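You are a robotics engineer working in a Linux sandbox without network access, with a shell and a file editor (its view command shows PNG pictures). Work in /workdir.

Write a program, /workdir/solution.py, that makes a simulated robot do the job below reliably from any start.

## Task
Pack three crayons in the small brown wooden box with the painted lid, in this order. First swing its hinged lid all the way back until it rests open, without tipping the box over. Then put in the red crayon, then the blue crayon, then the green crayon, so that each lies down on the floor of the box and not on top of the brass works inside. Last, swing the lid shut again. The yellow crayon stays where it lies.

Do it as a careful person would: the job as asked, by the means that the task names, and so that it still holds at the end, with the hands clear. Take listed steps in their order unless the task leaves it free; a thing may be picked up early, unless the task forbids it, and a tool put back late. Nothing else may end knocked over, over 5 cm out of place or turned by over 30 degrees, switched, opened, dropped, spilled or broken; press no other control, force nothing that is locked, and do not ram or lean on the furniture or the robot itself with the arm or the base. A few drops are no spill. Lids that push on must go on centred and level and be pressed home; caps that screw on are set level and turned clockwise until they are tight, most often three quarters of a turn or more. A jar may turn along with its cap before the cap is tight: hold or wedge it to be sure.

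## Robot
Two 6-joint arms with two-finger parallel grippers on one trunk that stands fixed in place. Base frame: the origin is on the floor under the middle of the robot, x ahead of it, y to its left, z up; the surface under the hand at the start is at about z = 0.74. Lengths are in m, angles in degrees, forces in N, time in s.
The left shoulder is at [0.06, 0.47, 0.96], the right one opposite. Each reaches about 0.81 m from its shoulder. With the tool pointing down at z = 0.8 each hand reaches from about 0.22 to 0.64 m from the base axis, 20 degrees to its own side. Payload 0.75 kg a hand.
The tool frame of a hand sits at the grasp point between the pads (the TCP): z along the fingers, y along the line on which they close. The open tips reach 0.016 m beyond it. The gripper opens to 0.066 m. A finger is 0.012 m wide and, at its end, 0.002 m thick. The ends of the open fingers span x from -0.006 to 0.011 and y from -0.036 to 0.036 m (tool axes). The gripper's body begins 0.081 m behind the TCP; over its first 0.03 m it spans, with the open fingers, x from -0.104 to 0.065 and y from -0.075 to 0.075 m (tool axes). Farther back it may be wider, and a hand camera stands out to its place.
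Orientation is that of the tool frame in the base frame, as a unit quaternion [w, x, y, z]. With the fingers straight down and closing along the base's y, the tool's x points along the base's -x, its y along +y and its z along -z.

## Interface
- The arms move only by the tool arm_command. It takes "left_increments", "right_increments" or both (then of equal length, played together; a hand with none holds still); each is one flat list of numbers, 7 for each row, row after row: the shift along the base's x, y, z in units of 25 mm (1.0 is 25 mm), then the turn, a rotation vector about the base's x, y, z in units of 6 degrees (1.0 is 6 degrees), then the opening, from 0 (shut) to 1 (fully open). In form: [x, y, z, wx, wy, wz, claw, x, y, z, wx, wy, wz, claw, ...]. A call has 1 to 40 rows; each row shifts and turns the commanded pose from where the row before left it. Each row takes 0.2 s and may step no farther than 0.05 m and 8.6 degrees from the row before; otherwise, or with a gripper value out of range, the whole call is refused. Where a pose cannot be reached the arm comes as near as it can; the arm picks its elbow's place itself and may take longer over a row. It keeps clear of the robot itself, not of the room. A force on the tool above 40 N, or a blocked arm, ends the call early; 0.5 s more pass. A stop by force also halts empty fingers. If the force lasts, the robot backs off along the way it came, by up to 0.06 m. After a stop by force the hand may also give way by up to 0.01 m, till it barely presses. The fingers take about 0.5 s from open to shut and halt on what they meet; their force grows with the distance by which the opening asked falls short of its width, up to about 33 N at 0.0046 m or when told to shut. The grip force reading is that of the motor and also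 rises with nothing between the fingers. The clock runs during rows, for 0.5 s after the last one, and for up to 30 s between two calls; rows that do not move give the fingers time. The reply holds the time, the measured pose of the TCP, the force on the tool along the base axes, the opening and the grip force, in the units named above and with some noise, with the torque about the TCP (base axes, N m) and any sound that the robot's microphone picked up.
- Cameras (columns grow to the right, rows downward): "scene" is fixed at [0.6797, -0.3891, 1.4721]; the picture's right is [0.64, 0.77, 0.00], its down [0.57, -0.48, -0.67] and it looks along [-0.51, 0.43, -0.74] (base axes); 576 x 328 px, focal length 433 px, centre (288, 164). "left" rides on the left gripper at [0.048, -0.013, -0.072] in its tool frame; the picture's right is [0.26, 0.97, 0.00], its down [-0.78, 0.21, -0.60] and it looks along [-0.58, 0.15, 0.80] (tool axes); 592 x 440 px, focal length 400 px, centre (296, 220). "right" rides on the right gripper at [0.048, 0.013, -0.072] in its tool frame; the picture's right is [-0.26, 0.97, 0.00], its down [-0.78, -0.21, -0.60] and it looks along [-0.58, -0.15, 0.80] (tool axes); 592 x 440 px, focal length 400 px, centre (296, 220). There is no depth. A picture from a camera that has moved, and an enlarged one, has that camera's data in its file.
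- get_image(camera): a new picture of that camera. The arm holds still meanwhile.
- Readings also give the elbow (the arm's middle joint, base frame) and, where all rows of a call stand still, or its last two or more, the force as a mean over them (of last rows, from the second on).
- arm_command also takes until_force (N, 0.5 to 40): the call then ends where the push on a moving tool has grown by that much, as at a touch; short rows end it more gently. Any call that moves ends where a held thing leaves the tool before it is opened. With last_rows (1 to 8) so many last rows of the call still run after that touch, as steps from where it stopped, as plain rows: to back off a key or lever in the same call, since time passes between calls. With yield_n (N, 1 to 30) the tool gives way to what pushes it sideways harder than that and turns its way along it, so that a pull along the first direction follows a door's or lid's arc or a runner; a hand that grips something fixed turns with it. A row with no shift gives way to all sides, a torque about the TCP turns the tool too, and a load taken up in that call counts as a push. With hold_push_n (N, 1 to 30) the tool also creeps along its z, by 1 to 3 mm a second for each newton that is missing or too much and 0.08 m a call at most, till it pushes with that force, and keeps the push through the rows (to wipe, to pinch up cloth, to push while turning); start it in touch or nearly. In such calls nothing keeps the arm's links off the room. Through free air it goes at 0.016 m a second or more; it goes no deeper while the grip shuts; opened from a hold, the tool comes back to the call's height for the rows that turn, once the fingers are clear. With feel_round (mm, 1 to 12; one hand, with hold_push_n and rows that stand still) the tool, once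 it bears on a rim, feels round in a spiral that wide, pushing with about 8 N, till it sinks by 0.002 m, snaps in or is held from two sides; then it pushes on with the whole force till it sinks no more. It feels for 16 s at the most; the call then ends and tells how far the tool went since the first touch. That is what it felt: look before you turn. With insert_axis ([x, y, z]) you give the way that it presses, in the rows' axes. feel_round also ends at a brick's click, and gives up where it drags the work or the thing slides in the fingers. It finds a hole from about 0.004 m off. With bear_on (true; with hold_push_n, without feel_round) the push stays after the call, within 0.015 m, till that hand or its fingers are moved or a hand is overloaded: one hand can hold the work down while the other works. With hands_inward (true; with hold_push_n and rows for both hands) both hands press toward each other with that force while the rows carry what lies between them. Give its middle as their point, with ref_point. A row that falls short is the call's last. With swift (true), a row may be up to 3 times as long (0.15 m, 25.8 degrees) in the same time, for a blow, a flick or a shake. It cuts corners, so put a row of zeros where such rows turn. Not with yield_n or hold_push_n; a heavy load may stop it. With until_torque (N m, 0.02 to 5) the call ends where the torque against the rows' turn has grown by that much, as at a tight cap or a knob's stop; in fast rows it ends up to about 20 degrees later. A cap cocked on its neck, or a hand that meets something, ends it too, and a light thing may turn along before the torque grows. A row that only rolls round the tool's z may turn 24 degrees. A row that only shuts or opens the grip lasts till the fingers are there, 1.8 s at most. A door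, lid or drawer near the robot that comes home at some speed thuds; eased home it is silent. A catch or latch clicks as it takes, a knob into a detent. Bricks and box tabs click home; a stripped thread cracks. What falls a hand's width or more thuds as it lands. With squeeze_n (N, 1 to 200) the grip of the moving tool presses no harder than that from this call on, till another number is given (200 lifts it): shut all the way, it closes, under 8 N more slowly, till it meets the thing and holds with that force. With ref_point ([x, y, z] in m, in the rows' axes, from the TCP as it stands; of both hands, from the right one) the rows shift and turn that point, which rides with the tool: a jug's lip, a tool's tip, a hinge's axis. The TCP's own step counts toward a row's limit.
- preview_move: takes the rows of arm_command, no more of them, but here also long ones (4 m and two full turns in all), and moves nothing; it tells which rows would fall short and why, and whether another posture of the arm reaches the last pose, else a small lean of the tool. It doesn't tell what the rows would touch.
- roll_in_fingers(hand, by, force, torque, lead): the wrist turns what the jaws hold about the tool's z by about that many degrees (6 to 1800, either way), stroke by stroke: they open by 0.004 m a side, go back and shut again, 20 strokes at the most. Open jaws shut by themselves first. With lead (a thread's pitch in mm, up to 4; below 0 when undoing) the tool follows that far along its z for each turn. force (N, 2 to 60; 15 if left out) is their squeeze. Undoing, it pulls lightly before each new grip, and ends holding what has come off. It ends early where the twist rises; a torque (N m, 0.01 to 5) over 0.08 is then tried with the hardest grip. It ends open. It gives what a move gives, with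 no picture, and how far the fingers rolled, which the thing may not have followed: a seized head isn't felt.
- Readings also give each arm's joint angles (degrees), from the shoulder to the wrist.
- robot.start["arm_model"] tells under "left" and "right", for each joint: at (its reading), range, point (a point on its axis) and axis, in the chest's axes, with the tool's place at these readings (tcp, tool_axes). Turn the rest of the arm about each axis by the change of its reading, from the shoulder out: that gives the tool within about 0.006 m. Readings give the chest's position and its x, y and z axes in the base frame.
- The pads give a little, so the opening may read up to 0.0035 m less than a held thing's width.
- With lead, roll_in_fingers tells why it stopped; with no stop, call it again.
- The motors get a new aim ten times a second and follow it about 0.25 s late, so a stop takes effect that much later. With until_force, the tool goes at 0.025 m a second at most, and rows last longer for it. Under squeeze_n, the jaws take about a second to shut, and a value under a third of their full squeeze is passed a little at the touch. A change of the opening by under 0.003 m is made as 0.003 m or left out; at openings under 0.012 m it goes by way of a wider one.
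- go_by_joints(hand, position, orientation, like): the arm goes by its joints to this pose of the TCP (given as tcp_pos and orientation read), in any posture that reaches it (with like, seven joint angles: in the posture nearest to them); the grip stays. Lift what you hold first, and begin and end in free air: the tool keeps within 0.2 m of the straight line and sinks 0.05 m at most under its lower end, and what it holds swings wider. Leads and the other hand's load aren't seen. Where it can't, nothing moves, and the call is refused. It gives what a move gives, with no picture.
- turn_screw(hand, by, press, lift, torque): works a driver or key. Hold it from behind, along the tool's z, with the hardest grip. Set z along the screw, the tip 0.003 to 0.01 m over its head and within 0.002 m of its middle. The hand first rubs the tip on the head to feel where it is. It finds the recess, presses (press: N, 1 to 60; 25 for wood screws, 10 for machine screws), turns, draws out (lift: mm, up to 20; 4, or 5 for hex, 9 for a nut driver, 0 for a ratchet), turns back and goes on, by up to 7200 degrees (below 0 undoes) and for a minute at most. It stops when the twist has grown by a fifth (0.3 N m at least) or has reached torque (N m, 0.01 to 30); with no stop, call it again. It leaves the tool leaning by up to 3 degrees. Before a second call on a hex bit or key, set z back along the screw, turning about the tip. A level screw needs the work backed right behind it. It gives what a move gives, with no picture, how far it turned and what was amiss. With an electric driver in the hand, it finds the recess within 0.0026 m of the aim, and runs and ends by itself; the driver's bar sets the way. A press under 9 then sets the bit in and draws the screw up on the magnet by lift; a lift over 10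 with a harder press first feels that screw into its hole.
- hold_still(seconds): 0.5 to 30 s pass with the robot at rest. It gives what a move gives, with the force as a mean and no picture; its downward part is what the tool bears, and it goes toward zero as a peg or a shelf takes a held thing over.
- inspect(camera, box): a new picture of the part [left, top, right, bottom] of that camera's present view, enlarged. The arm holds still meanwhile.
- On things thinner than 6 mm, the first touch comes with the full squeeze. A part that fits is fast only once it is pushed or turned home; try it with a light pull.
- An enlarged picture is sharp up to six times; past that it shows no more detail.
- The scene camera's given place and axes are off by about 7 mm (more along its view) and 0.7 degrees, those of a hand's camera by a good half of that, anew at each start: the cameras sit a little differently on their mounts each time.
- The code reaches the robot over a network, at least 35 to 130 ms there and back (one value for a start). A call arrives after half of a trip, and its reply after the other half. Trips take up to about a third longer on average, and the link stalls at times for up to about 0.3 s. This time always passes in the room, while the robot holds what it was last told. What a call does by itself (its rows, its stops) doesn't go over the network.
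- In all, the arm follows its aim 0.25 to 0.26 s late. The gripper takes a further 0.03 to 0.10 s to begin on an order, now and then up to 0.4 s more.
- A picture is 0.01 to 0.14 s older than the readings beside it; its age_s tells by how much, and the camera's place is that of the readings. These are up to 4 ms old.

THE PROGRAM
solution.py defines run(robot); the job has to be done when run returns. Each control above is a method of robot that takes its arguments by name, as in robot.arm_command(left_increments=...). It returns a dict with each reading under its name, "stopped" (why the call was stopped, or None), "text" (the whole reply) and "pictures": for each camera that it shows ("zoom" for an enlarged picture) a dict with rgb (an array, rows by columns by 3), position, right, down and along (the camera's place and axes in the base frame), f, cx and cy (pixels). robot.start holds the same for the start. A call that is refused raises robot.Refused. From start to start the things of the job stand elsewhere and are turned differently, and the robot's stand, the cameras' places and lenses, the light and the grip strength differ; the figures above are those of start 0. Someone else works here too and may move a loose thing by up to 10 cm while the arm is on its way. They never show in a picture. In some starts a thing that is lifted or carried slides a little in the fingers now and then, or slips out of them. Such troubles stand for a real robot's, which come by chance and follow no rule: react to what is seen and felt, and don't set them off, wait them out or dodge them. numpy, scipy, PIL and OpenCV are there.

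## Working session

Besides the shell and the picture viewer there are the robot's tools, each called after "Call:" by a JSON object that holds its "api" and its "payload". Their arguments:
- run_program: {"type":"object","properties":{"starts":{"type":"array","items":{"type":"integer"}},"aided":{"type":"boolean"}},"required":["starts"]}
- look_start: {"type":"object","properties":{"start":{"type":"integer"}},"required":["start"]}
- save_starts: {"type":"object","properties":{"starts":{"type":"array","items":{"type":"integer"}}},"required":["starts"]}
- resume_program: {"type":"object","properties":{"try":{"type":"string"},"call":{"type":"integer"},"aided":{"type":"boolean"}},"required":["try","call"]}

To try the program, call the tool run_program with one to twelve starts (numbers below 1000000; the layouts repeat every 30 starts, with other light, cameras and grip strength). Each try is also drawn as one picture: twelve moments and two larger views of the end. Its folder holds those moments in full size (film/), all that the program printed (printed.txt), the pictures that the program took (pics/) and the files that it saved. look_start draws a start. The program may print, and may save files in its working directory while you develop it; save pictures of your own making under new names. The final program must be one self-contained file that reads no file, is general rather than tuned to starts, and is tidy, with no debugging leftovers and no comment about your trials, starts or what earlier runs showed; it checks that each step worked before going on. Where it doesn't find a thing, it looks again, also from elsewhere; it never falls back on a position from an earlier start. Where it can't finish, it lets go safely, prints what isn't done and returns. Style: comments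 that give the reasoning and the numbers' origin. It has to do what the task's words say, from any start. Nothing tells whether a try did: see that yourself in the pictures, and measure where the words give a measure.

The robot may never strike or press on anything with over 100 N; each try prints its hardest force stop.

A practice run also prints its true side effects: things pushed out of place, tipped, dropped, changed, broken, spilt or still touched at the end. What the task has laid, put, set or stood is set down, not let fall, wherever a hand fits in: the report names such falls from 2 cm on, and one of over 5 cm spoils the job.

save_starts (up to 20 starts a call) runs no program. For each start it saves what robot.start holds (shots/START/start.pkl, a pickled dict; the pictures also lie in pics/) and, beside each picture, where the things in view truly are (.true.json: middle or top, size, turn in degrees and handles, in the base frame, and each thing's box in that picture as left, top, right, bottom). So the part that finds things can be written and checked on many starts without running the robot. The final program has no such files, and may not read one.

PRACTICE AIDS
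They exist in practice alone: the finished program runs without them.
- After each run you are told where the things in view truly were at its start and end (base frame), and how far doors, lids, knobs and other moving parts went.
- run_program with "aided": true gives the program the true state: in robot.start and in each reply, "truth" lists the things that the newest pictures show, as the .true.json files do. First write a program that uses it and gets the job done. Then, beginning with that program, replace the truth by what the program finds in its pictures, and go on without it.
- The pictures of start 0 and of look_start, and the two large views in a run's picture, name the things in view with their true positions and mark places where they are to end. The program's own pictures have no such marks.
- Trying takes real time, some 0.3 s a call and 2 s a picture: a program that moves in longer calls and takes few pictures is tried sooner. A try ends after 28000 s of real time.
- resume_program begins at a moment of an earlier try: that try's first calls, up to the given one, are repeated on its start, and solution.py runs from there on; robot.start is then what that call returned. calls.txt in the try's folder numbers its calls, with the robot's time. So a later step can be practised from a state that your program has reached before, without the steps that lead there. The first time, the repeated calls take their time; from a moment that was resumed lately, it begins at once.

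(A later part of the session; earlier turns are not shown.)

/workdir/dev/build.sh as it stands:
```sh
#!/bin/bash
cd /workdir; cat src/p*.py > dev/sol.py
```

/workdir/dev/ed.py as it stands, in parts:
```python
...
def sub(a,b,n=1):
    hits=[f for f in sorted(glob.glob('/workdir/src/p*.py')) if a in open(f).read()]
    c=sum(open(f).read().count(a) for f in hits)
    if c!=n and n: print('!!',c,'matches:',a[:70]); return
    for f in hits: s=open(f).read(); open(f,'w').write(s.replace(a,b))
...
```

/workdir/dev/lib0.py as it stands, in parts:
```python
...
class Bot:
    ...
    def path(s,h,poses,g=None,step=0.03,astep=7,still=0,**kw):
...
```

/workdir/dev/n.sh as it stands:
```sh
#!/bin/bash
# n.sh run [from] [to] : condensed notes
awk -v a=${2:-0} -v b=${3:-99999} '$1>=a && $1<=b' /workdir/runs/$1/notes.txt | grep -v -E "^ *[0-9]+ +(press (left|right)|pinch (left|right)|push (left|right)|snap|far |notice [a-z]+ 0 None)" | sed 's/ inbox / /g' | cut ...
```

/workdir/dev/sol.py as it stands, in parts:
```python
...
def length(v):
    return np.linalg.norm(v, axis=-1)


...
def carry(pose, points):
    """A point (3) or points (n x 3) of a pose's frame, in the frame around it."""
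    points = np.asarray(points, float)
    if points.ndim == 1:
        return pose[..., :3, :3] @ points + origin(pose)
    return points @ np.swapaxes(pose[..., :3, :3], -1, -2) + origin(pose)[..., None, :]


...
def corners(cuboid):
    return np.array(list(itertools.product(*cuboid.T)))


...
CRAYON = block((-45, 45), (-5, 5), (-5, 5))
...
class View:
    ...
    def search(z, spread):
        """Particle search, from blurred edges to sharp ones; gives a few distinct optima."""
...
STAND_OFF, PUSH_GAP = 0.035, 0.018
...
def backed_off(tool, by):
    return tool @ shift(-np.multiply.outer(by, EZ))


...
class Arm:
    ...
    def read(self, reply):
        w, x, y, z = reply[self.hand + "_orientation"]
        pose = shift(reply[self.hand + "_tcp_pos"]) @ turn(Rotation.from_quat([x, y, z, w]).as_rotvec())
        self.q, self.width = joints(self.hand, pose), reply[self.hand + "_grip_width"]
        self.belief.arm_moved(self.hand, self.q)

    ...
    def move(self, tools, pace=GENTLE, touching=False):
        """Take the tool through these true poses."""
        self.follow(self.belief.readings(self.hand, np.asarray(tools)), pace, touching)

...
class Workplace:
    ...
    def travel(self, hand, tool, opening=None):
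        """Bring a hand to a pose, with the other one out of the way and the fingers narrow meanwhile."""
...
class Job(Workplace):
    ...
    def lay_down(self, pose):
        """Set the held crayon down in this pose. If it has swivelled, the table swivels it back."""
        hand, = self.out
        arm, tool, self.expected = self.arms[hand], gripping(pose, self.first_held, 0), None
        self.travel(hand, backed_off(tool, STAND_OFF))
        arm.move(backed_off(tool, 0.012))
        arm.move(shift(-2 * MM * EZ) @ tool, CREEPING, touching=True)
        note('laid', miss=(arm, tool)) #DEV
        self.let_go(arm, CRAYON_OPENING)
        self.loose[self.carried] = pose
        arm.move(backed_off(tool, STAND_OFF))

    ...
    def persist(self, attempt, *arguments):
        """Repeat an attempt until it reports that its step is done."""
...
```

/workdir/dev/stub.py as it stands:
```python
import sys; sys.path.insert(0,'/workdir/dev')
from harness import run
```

```bash
cd /workdir/dev; cat ed.py; cat > e1.py <<'E'
from ed import *
sub('''        self.travel(hand, backed_off(tool, STAND_OFF))
        arm.move(backed_off(tool, 0.012))
''','''        hanging = np.ptp([carry(held, corners(CRAYON))[:, 2].max() for held in (self.held, self.first_held)])
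        self.travel(hand, backed_off(tool, STAND_OFF + hanging))
        arm.move(backed_off(tool, 0.012), touching=hanging > 0.01)
''')
E
python e1.py; ./build.sh; cd ..; for r in runs/043_*; do echo "== $r $(tail -1 $r/calls.txt)"; grep -E "in box|route risk|Setback|retry|view cost" $r/notes.txt | uniq -f1 | sed 's/ inbox / /g' | cut -c1-150 | head -14; done
```

```text
import glob
def sub(a,b,n=1):
    hits=[f for f in sorted(glob.glob('/workdir/src/p*.py')) if a in open(f).read()]
    c=sum(open(f).read().count(a) for f in hits)
    if c!=n and n: print('!!',c,'matches:',a[:70]); return
    for f in hits: s=open(f).read(); open(f,'w').write(s.replace(a,b))
def between(a,b,new):
    for f in sorted(glob.glob('/workdir/src/p*.py')):
        s=open(f).read()
        if a in s:
            i=s.index(a); j=s.index(b,i) if b else len(s); open(f,'w').write(s[:i]+new+s[j:]); return
    print('!! no',a)
== runs/043_start7527 208 589.1 s arm_command
 73 in box red 0.931 [-66.9 -2.5 41.6 -89.9 21.6] err [1.2 2.1 -0.4] yaw 1 dip 22/22 true [-67 -2 42] z [20 64]
100 in box red 0.909 [-66.3 -2.8 26.9 -89.9 -2.9] err [2.4 2.1 1.9] yaw 0 dip -3/0 true [-67 -2 25] z [20 31]
156 in box blue 1 [-6.1 -41.8 26 -180 1.1] err [4.5 0.4 1] yaw 0 dip 1/0 true [-7 -42 25] z [20 31]
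191 in box green 1 [-1.3 40.9 30.3 179 2.9] err [2.8 -0.3 5.3] yaw -0 dip 3/0 true [0 41 25] z [20 31]
193 in box green 1 [0.1 40.7 28 179 2.1] err [4 -0 3] yaw -0 dip 2/0 true [0 41 25] z [20 31]
== runs/043_start7738 202 606.5 s arm_command
102 in box red 0.961 [66.6 -3.2 43.6 -90.5 18.9] err [5.8 -3.5 1.6] yaw -1 dip 19/21 true [66 -3 42] z [20 63]
126 in box red 0.957 [66.5 -2.2 25.5 -89.6 -1.4] err [4.6 -2.9 0.5] yaw 1 dip -1/0 true [67 -2 25] z [20 31]
154 in box blue 1 [2.5 39.9 27.8 0.9 -0.4] err [5.8 -3.5 2.8] yaw 0 dip -0/0 true [3 40 25] z [20 31]
187 in box green 1 [-10.5 -41.9 24.5 -0.3 2.1] err [6.4 -4.1 -0.5] yaw 0 dip 2/0 true [-9 -41 25] z [20 31]
== runs/043_start7949 176 495.3 s arm_command
 70 in box red 0.837 [-66.4 -2.7 43.2 -90.5 23.1] err [-0.2 4.5 1.2] yaw -1 dip 23/22 true [-68 -3 42] z [20 64]
 97 in box red 0.819 [-66.5 -1.8 25.6 -89.9 1.1] err [-1.1 5.3 0.6] yaw 1 dip 1/0 true [-66 -2 25] z [20 31]
130 in box blue 1 [-1.6 41.3 25.2 -180 3.8] err [2.6 0.4 0.2] yaw 0 dip 4/0 true [-1 41 25] z [20 31]
161 in box green 1 [1.7 -40.8 25.1 0.2 3] err [2.6 1.2 0.1] yaw 0 dip 3/0 true [2 -41 25] z [20 31]
== runs/043_start8130 181 497.3 s arm_command
 79 in box red 1 [-66.5 -3.5 43.2 -90.8 22.7] err [-4.2 -3.5 1.2] yaw -1 dip 23/22 true [-66 -2 42] z [20 64]
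106 in box red 0.987 [-66.6 -2.1 27 -89.9 -0.6] err [-2.7 -3 2] yaw -0 dip -1/0 true [-67 -1 25] z [20 31]
139 in box blue 1 [-3.2 40.9 26.3 -180 0.6] err [-2.1 -2.4 1.3] yaw 1 dip 1/0 true [-3 42 25] z [20 31]
166 in box green 1 [3 -41.3 22.8 179 2.3] err [-0.8 -2.7 -2.2] yaw -0 dip 2/0 true [3 -42 25] z [20 31]
== runs/043_start8341 200 588.6 s arm_command
 99 in box red 1 [66.8 -3.5 42 -90.2 20.2] err [2.1 -0.3 -0] yaw -0 dip 20/22 true [66 -3 42] z [20 64]
121 in box red 1 [66.8 -2 25.3 -89.9 1.2] err [2.1 -0.7 0.3] yaw 0 dip 1/0 true [67 -2 25] z [20 31]
149 in box blue 0.998 [4 -40.9 30.4 0 3] err [0.3 -0.3 5.4] yaw -1 dip 3/0 true [2 -41 25] z [20 31]
151 in box blue 0.978 [2.5 -41 28.3 0 3.8] err [1.7 -0.5 3.3] yaw -1 dip 4/0 true [2 -41 25] z [20 31]
183 in box green 1 [5 41.5 25.3 0.5 0.1] err [3 -0.8 0.3] yaw 0 dip 0/0 true [6 41 25] z [20 31]
== runs/043_start8552 196 557.2 s arm_command
 76 in box red 0.836 [-66.9 -3.6 42 -89.5 21.7] err [-3.8 0.4 0] yaw 1 dip 22/22 true [-66 -3 42] z [20 64]
107 in box red 0.886 [-66.9 -1.9 23.7 -90.7 3.4] err [-4.5 1.3 -1.3] yaw -0 dip 3/0 true [-66 -1 25] z [20 31]
142 in box blue 1 [-5.4 -40.8 27.2 180 2.4] err [1.7 -0.8 2.2] yaw -1 dip 2/0 true [-6 -42 25] z [20 31]
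180 in box green 1 [5.9 40.2 24.9 0.7 0.4] err [1.1 -0.7 -0.1] yaw 0 dip 0/0 true [7 41 25] z [20 31]
== runs/043_start8763 244 674.4 s arm_command
108 in box red 0.926 [-64.1 -3.4 44.1 -91.6 20.3] err [-0.1 0.6 0.1] yaw 9 dip 20/34 true [-64 -3 44] z [20 67]
123 in box red 0.967 [-66.6 -4 42.5 -90.4 20.9] err [0.3 -0.9 0.5] yaw -0 dip 21/22 true [-67 -2 42] z [20 64]
148 in box red 0.876 [-66.1 -2.7 26.2 -90.1 -2.4] err [-0.7 0.3 1.2] yaw 0 dip -2/0 true [-66 -2 25] z [20 31]
178 in box blue 1 [3.6 -42.2 21.6 -180 5.4] err [0.5 0 -3.4] yaw -0 dip 5/0 true [3 -41 25] z [20 31]
226 in box green 1 [-5.6 39.4 29.4 178 1.5] err [-1.8 -0.4 4.4] yaw 1 dip 2/0 true [-5 40 25] z [20 31]
228 in box green 1 [-4.9 39.2 27.3 178 1] err [-1.6 -0.7 2.3] yaw 1 dip 1/0 true [-5 40 25] z [20 31]
== runs/043_start8974 189 511.6 s arm_command
 80 in box red 0.959 [-65.8 -4.1 44.3 -91 24.9] err [2.6 -1.5 2.3] yaw -1 dip 25/22 true [-67 -3 42] z [20 64]
108 in box red 0.951 [-66.1 -2.5 26.2 -90.1 0.7] err [2.8 -0.6 1.2] yaw -0 dip 1/0 true [-67 -3 25] z [20 31]
140 in box blue 1 [0 40.9 26.7 -179 -1.3] err [1.3 0.4 1.7] yaw 0 dip -1/0 true [0 41 25] z [20 31]
174 in box green 1 [-2.2 -41.4 22.5 180 3.2] err [2.3 1.8 -2.5] yaw -0 dip 3/0 true [-2 -42 25] z [20 31]
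== runs/043_start9185 212 611.2 s arm_command
101 in box red 0.901 [-66.8 -3.5 42.6 -89.8 22.8] err [-1 6.9 0.6] yaw 0 dip 23/22 true [-67 -3 42] z [20 63]
132 in box red 0.776 [-66.2 -2.5 25.6 -90.4 -0.5] err [-0.9 5.3 0.6] yaw -0 dip -1/0 true [-67 -3 25] z [20 31]
163 in box blue 1 [7 38.6 24.7 3.7 1.9] err [0.1 5.6 -0.3] yaw -0 dip 2/0 true [7 38 25] z [20 31]
190 in box green 0.994 [4.4 -41.6 25.2 0.5 -0.5] err [-0.3 5.9 0.2] yaw -0 dip -1/0 true [5 -41 25] z [20 31]
== runs/043_start9410 173 508.0 s arm_command
 78 in box red 1 [-66.9 -2.5 37.8 -90 20.1] err [2.6 -0.7 -4.2] yaw -0 dip 20/22 true [-67 -1 42] z [20 64]
103 in box red 0.993 [-66.1 -2.3 26.3 -90.2 1.4] err [2.7 -0.5 1.3] yaw -0 dip 1/0 true [-67 -1 25] z [20 31]
136 in box blue 1 [4.8 41.3 24.9 180 3.1] err [3.2 -0.4 -0.1] yaw 0 dip 3/0 true [6 42 25] z [20 31]
171 ## Setback: the green crayon has slid in the fingers
172 ## Setback: the green crayon cannot go in as it is held
173 route risk right 28
173 ## Setback: the right hand has no safe way
173 route risk right 28
173 ## Setback: the right hand has no safe way
173 route risk right 28
173 ## Setback: the right hand has no safe way
173 route risk right 28
173 ## Setback: the right hand has no safe way
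173 route risk right 28
== runs/043_start9615 245 715.5 s arm_command
 88 in box red 0.999 [66.9 -3.4 41.2 -89.9 20.3] err [15.3 -0.9 -0.8] yaw -1 dip 20/22 true [66 -2 42] z [20 64]
114 in box red 0.99 [66.8 -2.2 26.5 -89.7 1.2] err [16.3 -2.8 1.5] yaw -0 dip 1/0 true [67 -1 25] z [20 31]
143 in box blue 1 [8.6 40.2 23.5 1.9 1.7] err [16 -2.6 -1.5] yaw 1 dip 2/0 true [8 40 25] z [20 31]
174 in box green 1 [5.7 -40.4 34.8 -0.9 2.6] err [16.7 -2.4 -2.2] yaw -1 dip 3/48 true [6 -40 37] z [30 45]
176 in box green 1 [5.9 -40.1 34.8 -0.6 2.8] err [16.5 -2.3 -2.2] yaw -1 dip 3/48 true [6 -40 37] z [30 45]
191 in box green 1 [6.3 -40.2 37.4 -0.5 1.1] err [16.4 -2 0.4] yaw -1 dip 1/62 true [6 -40 37] z [30 44]
193 in box green 0.993 [5.7 -40.4 34.7 -0.6 3.1] err [16.9 -1.2 -2.3] yaw -1 dip 3/62 true [6 -40 37] z [30 44]
208 in box green 1 [5.8 -41.4 23.4 -0.2 -0.2] err [16.2 -2.1 -1.6] yaw 21 dip -0/90 true [6 -40 25] z [20 30]
== runs/043_start9833 222 611.5 s arm_command
 24 ## Setback: stopped in row 25 (right hand): the held thing left the tool; the commanded pose is now the measured one
 74 in box red 0.997 [-66.6 -3.8 43.1 -90.5 19] err [6.4 -2.2 1.1] yaw -1 dip 19/22 true [-67 -3 42] z [20 64]
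102 in box red 0.924 [-66.3 -1.7 23.9 -90 4.5] err [7.3 -2.1 -1.1] yaw -0 dip 4/0 true [-67 -1 25] z [20 31]
147 ## Setback: the blue crayon has slid in the fingers
166 in box blue 1 [11.5 -41.7 27.1 180 0.8] err [8.1 -2.2 2.1] yaw -1 dip 1/0 true [11 -42 25] z [20 31]
203 in box green 1 [-7.5 41.4 30.4 -180 2.4] err [6.6 -4.4 5.4] yaw -0 dip 2/0 true [-5 42 25] z [20 31]
205 in box green 0.995 [-5.5 41.2 27.6 -180 1.5] err [8.2 -4 2.6] yaw -0 dip 2/0 true [-5 42 25] z [20 31]
```

```bash
cd /workdir; W=170 dev/n.sh 043_start9833 0 52; cat runs/043_start9833/printed.txt | cut -c1-200
```

```text
  9 machine[0.583 -0.362 -0.0124] true [0.602, -0.365, 0.876] 0.0
  9 locate box 2.48 [0.894 0.906 0.941 0.919] [0.551 0.0101 0.702]
  9 locate box 0.993 [0.898 0.906 0.941 0.919] [0.553 0.0115 0.709]
  9 notice red 0.851 [0.333 -0.121 0.745 0.572 0]
  9 notice blue 1 [0.419 0.159 0.745 0.699 0]
  9 notice green 0.91 [0.311 0.115 0.745 2.49 0]
  9 notice yellow 1 [0.387 0.273 0.745 3.12 0]
  9 ## Done: find the box
  9 plan lid True right 3.66 -5.72e-09 55
 14 track right 2 0.808 box [559 3 38] lid -0.0 /[-0] err [3 -9.5] 0.1
 14 machine[0.607 -0.368 -0.0124] true [0.602, -0.365, 0.876] 0.0
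 14 plan lid True right 3.03 -0.000614 55
 17 track scene 1 1.15 box [559 4 38] lid 0.2 /[-0] err [3.2 -8.3] 0.2
 19 track scene 1 1.05 box [558 5 38] lid 0.2 /[-0] err [3.3 -7.7] 0.3
 20 track right 1 0.991 box [558 5 38] lid 0.2 /[-0] err [2.6 -7.5] 0.2
 23 tab width 0.0356 miss [0.1 0.6 1.3] 0.4 F [18.1 13.3 0.7]
 24 ## Setback: stopped in row 25 (right hand): the held thing left the tool; the commanded pose is now the measured one
 33 track right 2 0.977 box [540 10 21] lid 55.2 /[55] err [4.9 -5.9] -0.3
 33 machine[0.608 -0.365 -0.0124] true [0.602, -0.365, 0.876] 0.0
 33 plan lid False right 0.105 55.2 100
 36 track scene 1 1.15 box [540 11 21] lid 55.1 /[55] err [5 -5.3] -0.0
 38 track scene 1 1.02 box [539 11 21] lid 55.1 /[55] err [4.7 -5.4] -0.1
 41 pushed miss [2.3 -1.9 2.4] 0.2 F [-16.5 -24.3 -0.6]
 47 track right 2 1.2 box [540 11 21] lid 100.3 /[100] err [5.9 -6.1] -0.4
 47 machine[0.607 -0.364 -0.0124] true [0.602, -0.365, 0.876] 0.0
 47 ## Done: open the lid
 49 notice red 1 [0.32 -0.113 0.745 0.609 0]
 49 on table red 1 [-249 -40.3 5 13.4 0] err [5.2 -3.1 0] yaw 0 dip 0/0
 49 notice blue 0 [0.182 -0.108 0.745 0.969 0]
 49 direct red 0.646 right far end [-0.357 -2.59 -34.9] -4.21
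 52 hover 1 [-248 -40 5 13.3 0] err [5.6 -2.4 0] yaw -0 dip 0/0
Setback: stopped in row 25 (right hand): the held thing left the tool; the commanded pose is now the measured one
Setback: the blue crayon has slid in the fingers
calls 223 cpu 133
```

View /workdir/runs/043_start9833/film.png

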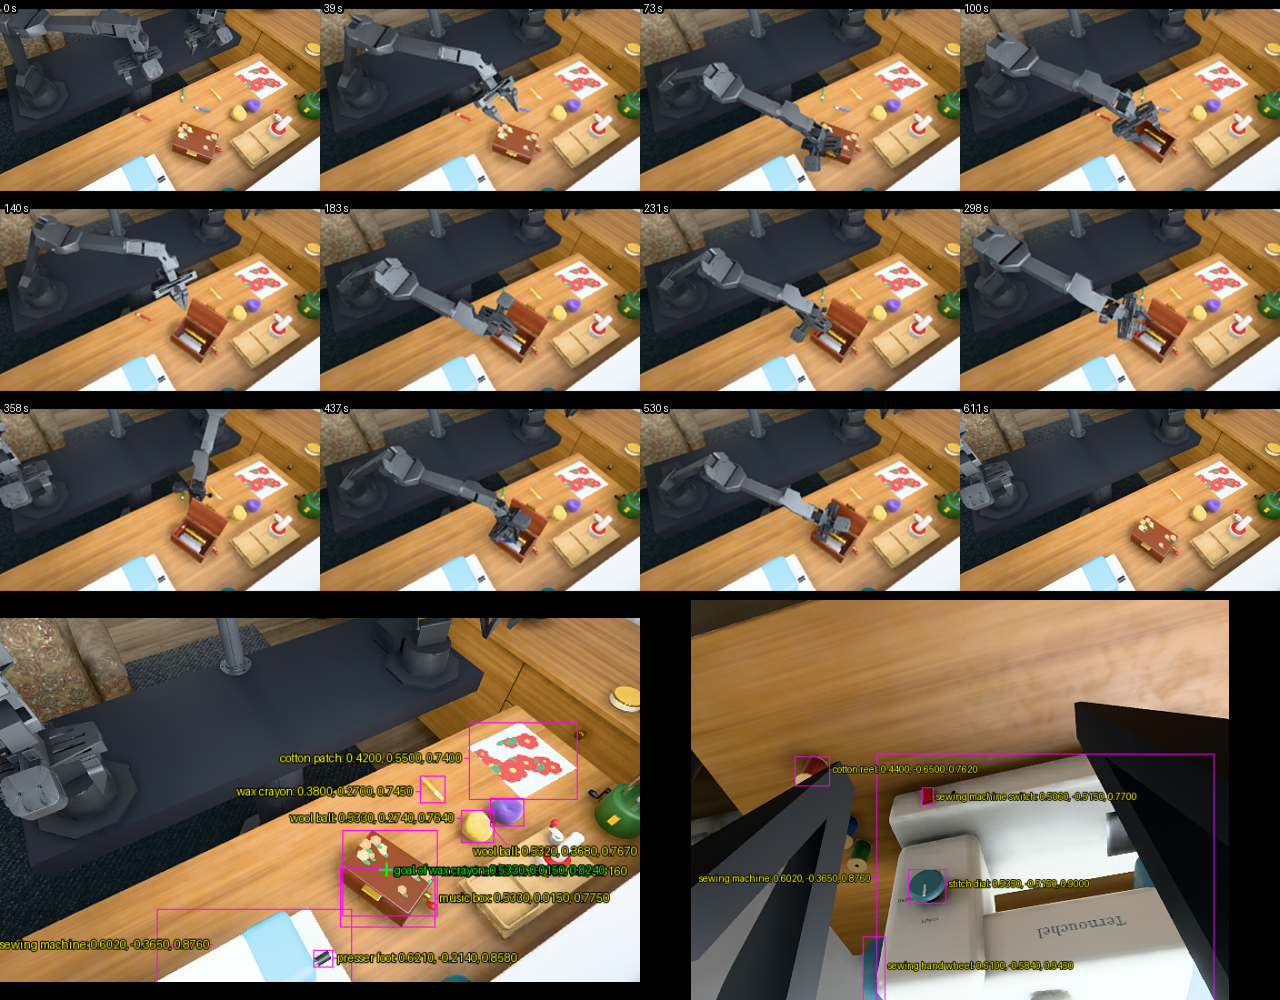

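```bash
cd /workdir; grep "pinch" runs/043_start9833/notes.txt; cat > dev/t_pinch.py <<'E'
import pickle,sys,time,glob,re
import sol
from sol import *
np.set_printoptions(precision=2,suppress=True,linewidth=170)
# box turn in each run during pinch
for r in sorted(glob.glob('/workdir/runs/0[34]*')):
    try: L=open(r+'/notes.txt').read().split('\n')
    except: continue
    i=[k for k,l in enumerate(L) if 'tab width' in l]
    if not i: continue
    i=i[0]
    g=lambda l:np.array(re.search(r'box \[(.*?)\]',l).group(1).split(),float)
    try:
        a=g([l for l in L[:i] if ' track ' in l][-1]); b=g([l for l in L[i:] if ' track ' in l][0]); e=g([l for l in L[i:] if ' track ' in l][-1])
    except: continue
    pl=[l for l in L[:i] if 'plan lid' in l][-1].split()
    p=[l for l in L[:i] if 'pinch '+pl[4] in l][-1]
    if abs(b[2]-a[2])>3 or abs(e[2]-a[2])>4 or length((e-a)[:2])>10: print(r[14:],int(r.split('start')[1])%30,a,b-a,e-a,p[6:],'left tool' if 'left the tool' in L[i+1] else '')
E
cd dev; python t_pinch.py
```

```text
  9    pinch left 6.52 [-52 -0 -90 6 12 -44 -2 -91 5 -2]
  9    pinch right 3.36 [-2 -33 -81 6 -1 17 -35 -73 6 2]
 14    pinch right 3.03 [0 -31 -81 6 -0 15 -34 -73 6 2]
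 14    pinch left 4.36 [-50 -0 -90 6 12 -43 1 -89 6 3]Traceback (most recent call last):
  File "/workdir/dev/t_pinch.py", line 16, in <module>
    pl=[l for l in L[:i] if 'plan lid' in l][-1].split()
       ~~~~~~~~~~~~~~~~~~~~~~~~~~~~~~~~~~~~~^^^^
IndexError: list index out of range
```

```bash
cd /workdir/dev; sed -i "s#runs/0\[34\]\*#runs/0[234]*#; s/^    pl=\[l for/    if not [l for l in L[:i] if 'plan lid' in l]: continue\n    pl=[l for/; s/^    p=\[l for l in L\[:i\] if 'pinch '+pl\[4\] in l\]\[-1\]/    p=(['']+[l for l in L[:i] if 'pinch '+pl[4] in l])[-1]/" t_pinch.py; python t_pinch.py
```

```text
033_start15 15 [ 598.    1. -172.] [0. 2. 1.] [-10.  -6.   1.]  pinch left 0.351 [48 0 90 2 12 66 1 90 5 12] 
033_start21 21 [538.   1. 145.] [-3. -6.  5.] [ -8. -10.   6.]  pinch left 1.69 [16 23 -96 6 3 6 31 -104 6 1] 
034_start25 25 [570.  60. 143.] [-3. -7.  4.] [-3. -5.  5.]  pinch left 1.68 [13 24 -96 6 2 5 29 -104 6 -0] 
034_start28 28 [447.  35. 133.] [-1. -1.  1.] [-11.   2.   3.]  pinch left 0.332 [4 5 -91 5 8 -24 8 -91 6 7] 
039_start1029 9 [ 601.   -7. -120.] [ 1. -3.  0.] [ -4. -12.   0.]  pinch left 0.221 [35 0 90 2 11 48 0 90 4 11] 
039_start1932 12 [550.  27. 116.] [-3.  1.  6.] [-4. -3.  5.]  pinch left 2.6 [-15 30 -97 6 3 -44 13 -87 6 4] 
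039_start2233 13 [ 573. -116.   13.] [-1.  8. -3.] [-4. 15. -5.]  pinch right 0.69 [11 -6 95 1 8 39 -4 94 2 11] 
039_start2534 14 [571. -65.  27.] [13.  9.  8.] [10. 22.  1.]  pinch right 1.72 [-4 -18 -87 5 6 3 -24 -80 6 4] 
039_start2835 15 [ 597.    0. -172.] [ 4. -2.  1.] [-11.  -9.  -1.]  pinch left 0.379 [49 0 90 2 11 67 0 90 5 11] 
039_start3437 17 [584. -51.  39.] [-5. 11. -8.] [-13.   8.  -9.]  pinch right 3.43 [-20 -26 -85 6 3 10 -30 -79 6 -0] 
040_start2835 15 [ 602.    1. -172.] [ 1. -2.  0.] [-11.  -9.  -2.]  pinch left 0.712 [47 0 90 1 10 63 1 90 4 12] 
040_start5243 23 [556.   4.  38.] [ -5.   4. -11.] [ -6.   7. -11.]  pinch right 2.84 [-1 -30 -83 6 -1 12 -33 -76 6 1] 
040_start6146 26 [500. 117.  45.] [ 1.  3. -1.] [-11. -11.  -3.]  pinch left 0.305 [-20 -0 -90 5 6 -27 -1 -90 5 5] 
041_start4942 22 [ 421.  101. -102.] [ 4. -1.  0.] [20. 18. -2.]  pinch left 0.207 [0 0 -90 6 4 -11 -0 -90 4 11] 
043_start8763 3 [643. 168.  -6.] [ 6.  7. -8.] [ 0.  9. -7.]  pinch left 2.44 [-21 -24 -85 6 3 -39 -14 -93 5 7] 
043_start9833 23 [558.   5.  38.] [-18.   5. -17.] [-18.   7. -17.]  pinch right 3.03 [0 -31 -81 6 -0 15 -34 -73 6 2] left tool
```

```bash
cd /workdir; cat > solution.py <<'E'
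import sys; sys.path.insert(0,'/workdir/dev')
import harness,sol
def body(job):
    print(job.persist(job.pack,'green'), job.persist(job.swing_lid,0.0), job.persist(job.withdraw))
def run(robot): harness.run(robot,('043_start9410',173),body)
E
```

```text
(no output)
```

Call:
{"api": "resume_program", "payload": {"try": "043_start9410", "call": 173, "aided": true}}

```text
start 9410: the program ran to its end; ended at 688 s after 71 calls; force stops 0; side effects: none; picture: runs/044_start9410/film.png
truly, at the start (base frame, m): music box lid middle [0.449, 0.0, 0.816], turned to -0.0 degrees (shut 0.0, open 100.0); wax crayon middle [0.286, -0.232, 0.745], turned -166.0 degrees; music box middle [0.448, 0.001, 0.775], turned 52.0 degrees; wax crayon middle [0.288, 0.129, 0.745], turned 35.0 degrees; wax crayon middle [0.308, 0.029, 0.745], turned 3.0 degrees; sewing run button middle [0.555, -0.26, 0.93], slid to -0.0 (shut 0.0, open 0.003); music box crank middle [0.493, 0.088, 0.769], turned to -0.0 degrees (shut 0.0, open 360.0); wax crayon middle [0.38, 0.27, 0.745], turned 90.0 degrees; wool ball middle [0.533, 0.274, 0.764], turned 91.0 degrees; presser foot middle [0.621, -0.214, 0.858], slid to 0.0003 (shut 0.0, open 0.016); wool ball middle [0.532, 0.368, 0.767], turned 90.0 degrees; sewing machine middle [0.602, -0.365, 0.876], turned -90.0 degrees; stitch dial middle [0.535, -0.515, 0.9], turned to 0.0 degrees (shut 0.0, open 180.0)
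truly, at the end (base frame, m): music box lid middle [0.447, 0.002, 0.816], turned to -0.0 degrees (shut 0.0, open 100.0); music box middle [0.446, 0.002, 0.775], turned 53.0 degrees; wax crayon middle [0.416, 0.032, 0.765], turned 142.0 degrees; stitch dial middle [0.535, -0.515, 0.9], turned to 0.0 degrees (shut 0.0, open 180.0); bobbin winder middle [0.61, -0.49, 1.014], slid to 0.0 (shut 0.0, open 0.02); sewing run button middle [0.555, -0.26, 0.93], slid to -0.0 (shut 0.0, open 0.003); sewing hand wheel middle [0.61, -0.584, 0.945], turned to 0.0 degrees (shut 0.0, open 360.0); sewing machine middle [0.602, -0.365, 0.876], turned -90.0 degrees; wax crayon middle [0.38, 0.27, 0.745], turned 90.0 degrees; sewing machine switch middle [0.506, -0.515, 0.77], turned to -10.0 degrees (shut -10.0, open 10.0); cotton patch middle [0.42, 0.55, 0.74], its own corners [[0.32, 0.65, 0.74], [0.32, 0.45, 0.74], [0.52, 0.45, 0.74], [0.52, 0.65, 0.74]], 100% lying open; wool ball middle [0.532, 0.368, 0.767], turned 90.0 degrees; wool ball middle [0.533, 0.274, 0.764], turned 91.0 degrees; cotton reel middle [0.49, -0.65, 0.762], turned 90.0 degrees; presser foot middle [0.621, -0.214, 0.858], slid to 0.0003 (shut 0.0, open 0.016)
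truly, parts that move: music box lid turns from 0 (shut) to 100 (open) degrees: -0 at the start, -0 to 100 on the way, -0 at the end; sewing run button slides from 0 (shut) to 3 (open) mm: -0 at the start, -0 to -0 on the way, -0 at the end; music box crank turns from 0 (shut) to 360 (open) degrees: -0 at the start, -0.1 to -0 on the way, -0.1 at the end; presser foot slides from 0 (shut) to 16 (open) mm: 0.3 at the start, 0.3 to 0.3 on the way, 0.3 at the end; stitch dial turns from 0 (shut) to 180 (open) degrees: 0 at the start, 0 to 0 on the way, 0 at the end; wool winder crank turns from 0 (shut) to 360 (open) degrees: 0 at the start, 0 to 0 on the way, 0 at the end; winder cone turns from 0 (shut) to 360 (open) degrees: 0 at the start, 0 to 0 on the way, 0 at the end; music box barrel turns from 0 (shut) to 360 (open) degrees: -0 at the start, -0 to -0 on the way, -0 at the end
Setback: the green crayon cannot go in as it is held
Setback: the green crayon has slid in the fingers
Setback: the green crayon cannot go in as it is held
Setback: the green crayon cannot go in as it is held
True True True
calls 245 cpu 40
```

```bash
cd /workdir; W=160 dev/n.sh 044_start9410 | grep -v -E "track|notice"
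```

```text
173 entry 5.78 [-0.187 37.4 -16.9 42.9]
173 ## Setback: the green crayon cannot go in as it is held
176 laid miss [4.6 2.7 3.4] 0.9 F [-9.5 -9.7 14.7]
181 on table green 1 [-185 -17.6 5 47.1 -0] err [2.2 0.7 0] yaw -1 dip -0/0 true [-186 -16 5] z [0 11]
181 direct green 0.428 right front [-0.12 11.8 -35] 0.581
184 hover 1 [-186 -18.3 5 46.9 -0] err [2.3 -0.4 0] yaw -1 dip -0/0 true [-186 -16 5] z [0 11]
186 down miss [0.2 0.8 -2.1] 0.0 F [-8.1 -8.9 6.2]
187 grip 0.0094 miss [0.6 1.4 -2.1] 0.2 F [3.1 3.3 0.2]
188 entry 0.44 [1 46.2 0.376 46.4]
193 hold [-4.2 -0.1 17.3 -0.2 -31] [24.8 -29.3 122 -179 76.9] err [1.8 -2 0.5] yaw 3 dip 77/71 true [27 -29 121] z [76 165]
193 ## Setback: the green crayon has slid in the fingers
194 entry 4.48 [-0.316 42.5 -16.2 44.8]
194 ## Setback: the green crayon cannot go in as it is held
195 entry 4.48 [-0.316 42.5 -16.2 44.8]
195 ## Setback: the green crayon cannot go in as it is held
198 laid miss [3.9 1.2 3.1] 0.9 F [-7.3 -8.9 13]
203 on table green 1 [-180 -18.6 5 46.3 -0] err [2.4 0.6 0] yaw -0 dip -0/0 true [-180 -17 5] z [0 11]
203 direct green 0.428 right front [-0.616 11.8 -35] 0.516
206 hover 1 [-180 -18.8 5 46.3 -0] err [2.1 -0.1 0] yaw -0 dip -0/0 true [-180 -17 5] z [0 11]
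209 down miss [-0 -0.4 -2] 0.3 F [-9.3 -7.8 5.6]
210 grip 0.0094 miss [0.7 -0.8 -2.2] 0.4 F [2.4 0.4 -0.7]
211 entry 0.374 [0.771 45.1 0.369 46.7]
216 hold [0.1 -0.3 -0.5 -0.1 2.8] [10.1 -28.7 130 180 42.1] err [1.2 -2.3 -0.2] yaw -1 dip 42/44 true [12 -28 130] z [95 166]
218 hold [0 0 0 0.1 0.3] [0.3 -36.8 86.5 180 44.6] err [1.6 -2 -0.5] yaw -1 dip 45/47 true [2 -36 87] z [50 124]
219   in 0 miss [-0.7 1 0.3] 0.3 F [3.4 2.9 7.1]
219 inserted box [448 2 52] lid 98.8 /[97.2] err [1.5 -1.8] -0.6 [-9.3 -40.6 56.3 180 45] err [0.8 -2 -0.7] yaw -0 dip 45/48 true [-7 -40 57] z [20 94] miss [-0
228 in box green 1 [2 -41.3 23.4 -180 5.8] err [3.9 -0.5 -1.6] yaw 0 dip 6/0 true [1 -40 25] z [20 31]
228 plan lid False right 0.0493 98.5 0
236 pushed miss [-0.6 1.3 2] 0.3 F [0.6 2.1 6.9]
```

```bash
cd /workdir; cp dev/stub.py solution.py
```

```text
(no output)
```

Call:
{"api": "run_program", "payload": {"starts": [10026,10057,10088,10119,10150,10181,10212,10243,10274,10307,10341,10375], "aided": true}}

```text
start 10026: the program ran to its end; ended at 654 s after 221 calls; force stops 0; side effects: none; picture: runs/045_start10026/film.png
truly, at the start (base frame, m): music box lid middle [0.505, -0.005, 0.816], turned to -0.0 degrees (shut 0.0, open 100.0); wax crayon middle [0.291, -0.102, 0.745], turned 46.0 degrees; music box middle [0.505, -0.004, 0.775], turned 5.0 degrees; wax crayon middle [0.331, 0.094, 0.745], turned -167.0 degrees; wax crayon middle [0.414, 0.146, 0.745], turned -43.0 degrees; sewing run button middle [0.555, -0.26, 0.93], slid to -0.0 (shut 0.0, open 0.003); presser foot middle [0.621, -0.214, 0.858], slid to 0.0003 (shut 0.0, open 0.016); wax crayon middle [0.38, 0.27, 0.745], turned 90.0 degrees; sewing machine middle [0.602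, -0.365, 0.876], turned -90.0 degrees; music box crank middle [0.599, 0.022, 0.769], turned to -0.0 degrees (shut 0.0, open 360.0); wool ball middle [0.533, 0.274, 0.764], turned 91.0 degrees
truly, at the end (base frame, m): music box lid middle [0.505, -0.006, 0.816], turned to -0.0 degrees (shut 0.0, open 100.0); wax crayon middle [0.438, -0.013, 0.765], turned -175.0 degrees; music box middle [0.505, -0.005, 0.775], turned 5.0 degrees; wax crayon middle [0.498, 0.036, 0.765], turned 95.0 degrees; wax crayon middle [0.51, -0.046, 0.765], turned 95.0 degrees; stitch dial middle [0.535, -0.515, 0.9], turned to 0.0 degrees (shut 0.0, open 180.0); sewing hand wheel middle [0.61, -0.584, 0.945], turned to 0.0 degrees (shut 0.0, open 360.0); wax crayon middle [0.38, 0.27, 0.745], turned 90.0 degrees; sewing machine middle [0.602, -0.365, 0.876], turned -90.0 degrees; cotton patch middle [0.42, 0.55, 0.74], its own corners [[0.32, 0.65, 0.74], [0.32, 0.45, 0.74], [0.52, 0.45, 0.74], [0.52, 0.65, 0.74]], 100% lying open; sewing machine switch middle [0.506, -0.515, 0.77], turned to -10.0 degrees (shut -10.0, open 10.0); cotton reel middle [0.44, -0.65, 0.762], turned 90.0 degrees
truly, parts that move: music box lid turns from 0 (shut) to 100 (open) degrees: -0 at the start, -0 to 100 on the way, -0 at the end; sewing run button slides from 0 (shut) to 3 (open) mm: -0 at the start, -0 to -0 on the way, -0 at the end; presser foot slides from 0 (shut) to 16 (open) mm: 0.3 at the start, 0.3 to 0.3 on the way, 0.3 at the end; music box crank turns from 0 (shut) to 360 (open) degrees: -0 at the start, -0.8 to -0 on the way, -0.8 at the end; wool winder crank turns from 0 (shut) to 360 (open) degrees: 0 at the start, 0 to 0 on the way, 0 at the end; stitch dial turns from 0 (shut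) to 180 (open) degrees: 0 at the start, 0 to 0 on the way, 0 at the end; bobbin winder slides from 0 (shut) to 20 (open) mm: 0 at the start, 0 to 0 on the way, 0 at the end; sewing hand wheel turns from 0 (shut) to 360 (open) degrees: 0 at the start, 0 to 0 on the way, 0 at the end
calls 222 cpu 146

start 10057: the program ran to its end; ended at 564 s after 206 calls; force stops 0; side effects: none; picture: runs/045_start10057/film.png
truly, at the start (base frame, m): music box lid middle [0.53, 0.019, 0.816], turned to -0.0 degrees (shut 0.0, open 100.0); wax crayon middle [0.245, -0.082, 0.745], turned -24.0 degrees; music box middle [0.53, 0.018, 0.775], turned 177.0 degrees; wax crayon middle [0.33, 0.116, 0.745], turned -106.0 degrees; wax crayon middle [0.247, 0.016, 0.745], turned -79.0 degrees; sewing run button middle [0.505, -0.21, 0.93], slid to -0.0 (shut 0.0, open 0.003); presser foot middle [0.571, -0.164, 0.858], slid to 0.0003 (shut 0.0, open 0.016); music box crank middle [0.433, 0.006, 0.769], turned to -0.0 degrees (shut 0.0, open 360.0); wax crayon middle [0.33, 0.32, 0.745], turned 90.0 degrees; wool ball middle [0.483, 0.324, 0.764], turned 91.0 degrees; sewing machine middle [0.552, -0.315, 0.876], turned -90.0 degrees; bobbin winder middle [0.56, -0.44, 1.014], slid to 0.0 (shut 0.0, open 0.02); wool ball middle [0.482, 0.418, 0.767], turned 90.0 degrees; winder cone middle [0.63, 0.4, 0.825], turned to 0.0 degrees (shut 0.0, open 360.0)
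truly, at the end (base frame, m): music box lid middle [0.528, 0.013, 0.817], turned to 0.6 degrees (shut 0.0, open 100.0); wax crayon middle [0.462, 0.015, 0.765], turned -1.0 degrees; music box middle [0.528, 0.012, 0.775], turned 179.0 degrees; wax crayon middle [0.522, -0.028, 0.765], turned 89.0 degrees; stitch dial middle [0.485, -0.465, 0.9], turned to 0.0 degrees (shut 0.0, open 180.0); bobbin winder middle [0.56, -0.44, 1.014], slid to 0.0 (shut 0.0, open 0.02); sewing hand wheel middle [0.56, -0.534, 0.945], turned to 0.0 degrees (shut 0.0, open 360.0); wax crayon middle [0.33, 0.32, 0.745], turned 90.0 degrees; sewing machine middle [0.552, -0.315, 0.876], turned -90.0 degrees; sewing machine switch middle [0.456, -0.465, 0.77], turned to -10.0 degrees (shut -10.0, open 10.0); cotton reel middle [0.39, -0.6, 0.762], turned 90.0 degrees; cotton reel middle [0.44, -0.6, 0.762], turned 90.0 degrees; cotton reel middle [0.49, -0.6, 0.762], turned 90.0 degrees; presser foot middle [0.571, -0.164, 0.858], slid to 0.0003 (shut 0.0, open 0.016); cotton reel middle [0.54, -0.6, 0.762], turned 90.0 degrees
truly, parts that move: music box lid turns from 0 (shut) to 100 (open) degrees: -0 at the start, -0 to 100 on the way, 0.6 at the end; sewing run button slides from 0 (shut) to 3 (open) mm: -0 at the start, -0 to -0 on the way, -0 at the end; presser foot slides from 0 (shut) to 16 (open) mm: 0.3 at the start, 0.3 to 0.3 on the way, 0.3 at the end; music box crank turns from 0 (shut) to 360 (open) degrees: -0 at the start, -0.3 to -0 on the way, -0.3 at the end; bobbin winder slides from 0 (shut) to 20 (open) mm: 0 at the start, 0 to 0 on the way, 0 at the end; winder cone turns from 0 (shut) to 360 (open) degrees: 0 at the start, 0 to 0 on the way, 0 at the end; sewing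 hand wheel turns from 0 (shut) to 360 (open) degrees: 0 at the start, 0 to 0 on the way, 0 at the end; sewing machine switch turns from -10 (shut) to 10 (open) degrees: -10 at the start, -10 to -10 on the way, -10 at the end
calls 207 cpu 124

start 10088: the program ran to its end; ended at 491 s after 178 calls; force stops 0; side effects: none; picture: runs/045_start10088/film.png
truly, at the start (base frame, m): music box lid middle [0.455, 0.063, 0.816], turned to -0.0 degrees (shut 0.0, open 100.0); wax crayon middle [0.304, -0.067, 0.745], turned 130.0 degrees; music box middle [0.456, 0.064, 0.775], turned -30.0 degrees; wax crayon middle [0.28, 0.244, 0.745], turned 71.0 degrees; wax crayon middle [0.247, 0.175, 0.745], turned 83.0 degrees; sewing run button middle [0.455, -0.21, 0.93], slid to -0.0 (shut 0.0, open 0.003); presser foot middle [0.521, -0.164, 0.858], slid to 0.0003 (shut 0.0, open 0.016); sewing machine middle [0.502, -0.315, 0.876], turned -90.0 degrees; music box crank middle [0.548, 0.031, 0.769], turned to -0.0 degrees (shut 0.0, open 360.0); wax crayon middle [0.28, 0.32, 0.745], turned 90.0 degrees; wool ball middle [0.433, 0.324, 0.764], turned 91.0 degrees
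truly, at the end (base frame, m): music box lid middle [0.456, 0.065, 0.816], turned to -0.0 degrees (shut 0.0, open 100.0); wax crayon middle [0.398, 0.098, 0.765], turned 149.0 degrees; music box middle [0.456, 0.066, 0.775], turned -31.0 degrees; wax crayon middle [0.473, 0.103, 0.765], turned 58.0 degrees; bobbin winder middle [0.51, -0.44, 1.014], slid to 0.0 (shut 0.0, open 0.02); stitch dial middle [0.435, -0.465, 0.9], turned to 0.0 degrees (shut 0.0, open 180.0); sewing hand wheel middle [0.51, -0.534, 0.945], turned to 0.0 degrees (shut 0.0, open 360.0); sewing machine middle [0.502, -0.315, 0.876], turned -90.0 degrees; sewing machine switch middle [0.406, -0.465, 0.77], turned to -10.0 degrees (shut -10.0, open 10.0); wool ball middle [0.432, 0.418, 0.767], turned 90.0 degrees; wax crayon middle [0.28, 0.32, 0.745], turned 90.0 degrees; wool ball middle [0.433, 0.324, 0.764], turned 91.0 degrees; wool winder crank middle [0.528, 0.455, 0.795], turned to 0.0 degrees (shut 0.0, open 360.0); cotton reel middle [0.34, -0.6, 0.762], turned 90.0 degrees; cotton reel middle [0.39, -0.6, 0.762], turned 90.0 degrees; winder cone middle [0.58, 0.4, 0.825], turned to 0.0 degrees (shut 0.0, open 360.0)
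truly, parts that move: music box lid turns from 0 (shut) to 100 (open) degrees: -0 at the start, -0 to 100 on the way, -0 at the end; sewing run button slides from 0 (shut) to 3 (open) mm: -0 at the start, -0 to -0 on the way, -0 at the end; presser foot slides from 0 (shut) to 16 (open) mm: 0.3 at the start, 0.3 to 0.3 on the way, 0.3 at the end; music box crank turns from 0 (shut) to 360 (open) degrees: -0 at the start, -0.1 to -0 on the way, -0.1 at the end; winder cone turns from 0 (shut) to 360 (open) degrees: 0 at the start, 0 to 0 on the way, 0 at the end; wool winder crank turns from 0 (shut) to 360 (open) degrees: 0 at the start, 0 to 0 on the way, 0 at the end; lantern switch turns from -10 (shut) to 10 (open) degrees: -10 at the start, -10 to -10 on the way, -10 at the end; bobbin winder slides from 0 (shut) to 20 (open) mm: 0 at the start, 0 to 0 on the way, 0 at the end
calls 179 cpu 115

start 10119: the program ran to its end; ended at 565 s after 197 calls; force stops 0; side effects: none; picture: runs/045_start10119/film.png
truly, at the start (base frame, m): music box lid middle [0.586, -0.017, 0.816], turned to -0.0 degrees (shut 0.0, open 100.0); wax crayon middle [0.246, -0.242, 0.745], turned 123.0 degrees; music box middle [0.587, -0.018, 0.775], turned -122.0 degrees; wax crayon middle [0.349, 0.162, 0.745], turned 36.0 degrees; wax crayon middle [0.297, 0.039, 0.745], turned -33.0 degrees; wax crayon middle [0.33, 0.22, 0.745], turned 90.0 degrees; wool ball middle [0.483, 0.224, 0.764], turned 91.0 degrees; sewing run button middle [0.505, -0.31, 0.93], slid to -0.0 (shut 0.0, open 0.003); wool ball middle [0.482, 0.318, 0.767], turned 90.0 degrees; music box crank middle [0.552, -0.109, 0.769], turned to -0.0 degrees (shut 0.0, open 360.0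); presser foot middle [0.571, -0.264, 0.858], slid to 0.0003 (shut 0.0, open 0.016); winder cone middle [0.63, 0.3, 0.825], turned to 0.0 degrees (shut 0.0, open 360.0); wool winder crank middle [0.578, 0.355, 0.795], turned to 0.0 degrees (shut 0.0, open 360.0); wool winder middle [0.63, 0.245, 0.765], turned -90.0 degrees
truly, at the end (base frame, m): music box lid middle [0.589, -0.019, 0.816], turned to -0.0 degrees (shut 0.0, open 100.0); wax crayon middle [0.554, -0.075, 0.765], turned 58.0 degrees; music box middle [0.59, -0.019, 0.775], turned -122.0 degrees; wax crayon middle [0.553, 0.0, 0.765], turned 148.0 degrees; wax crayon middle [0.624, -0.044, 0.765], turned 148.0 degrees; sewing run button middle [0.505, -0.31, 0.93], slid to -0.0 (shut 0.0, open 0.003); stitch dial middle [0.485, -0.565, 0.9], turned to 0.0 degrees (shut 0.0, open 180.0); sewing machine middle [0.552, -0.415, 0.876], turned -90.0 degrees; sewing hand wheel middle [0.56, -0.634, 0.945], turned to 0.0 degrees (shut 0.0, open 360.0); cotton patch middle [0.37, 0.5, 0.74], its own corners [[0.27, 0.6, 0.74], [0.27, 0.4, 0.74], [0.47, 0.4, 0.74], [0.47, 0.6, 0.74]], 100% lying open; sewing machine switch middle [0.456, -0.565, 0.77], turned to -10.0 degrees (shut -10.0, open 10.0); wool ball middle [0.482, 0.318, 0.767], turned 90.0 degrees; presser foot middle [0.571, -0.264, 0.858], slid to 0.0003 (shut 0.0, open 0.016); wax crayon middle [0.33, 0.22, 0.745], turned 90.0 degrees; wool winder crank middle [0.578, 0.355, 0.795], turned to 0.0 degrees (shut 0.0, open 360.0); wool ball middle [0.483, 0.224, 0.764], turned 91.0 degrees
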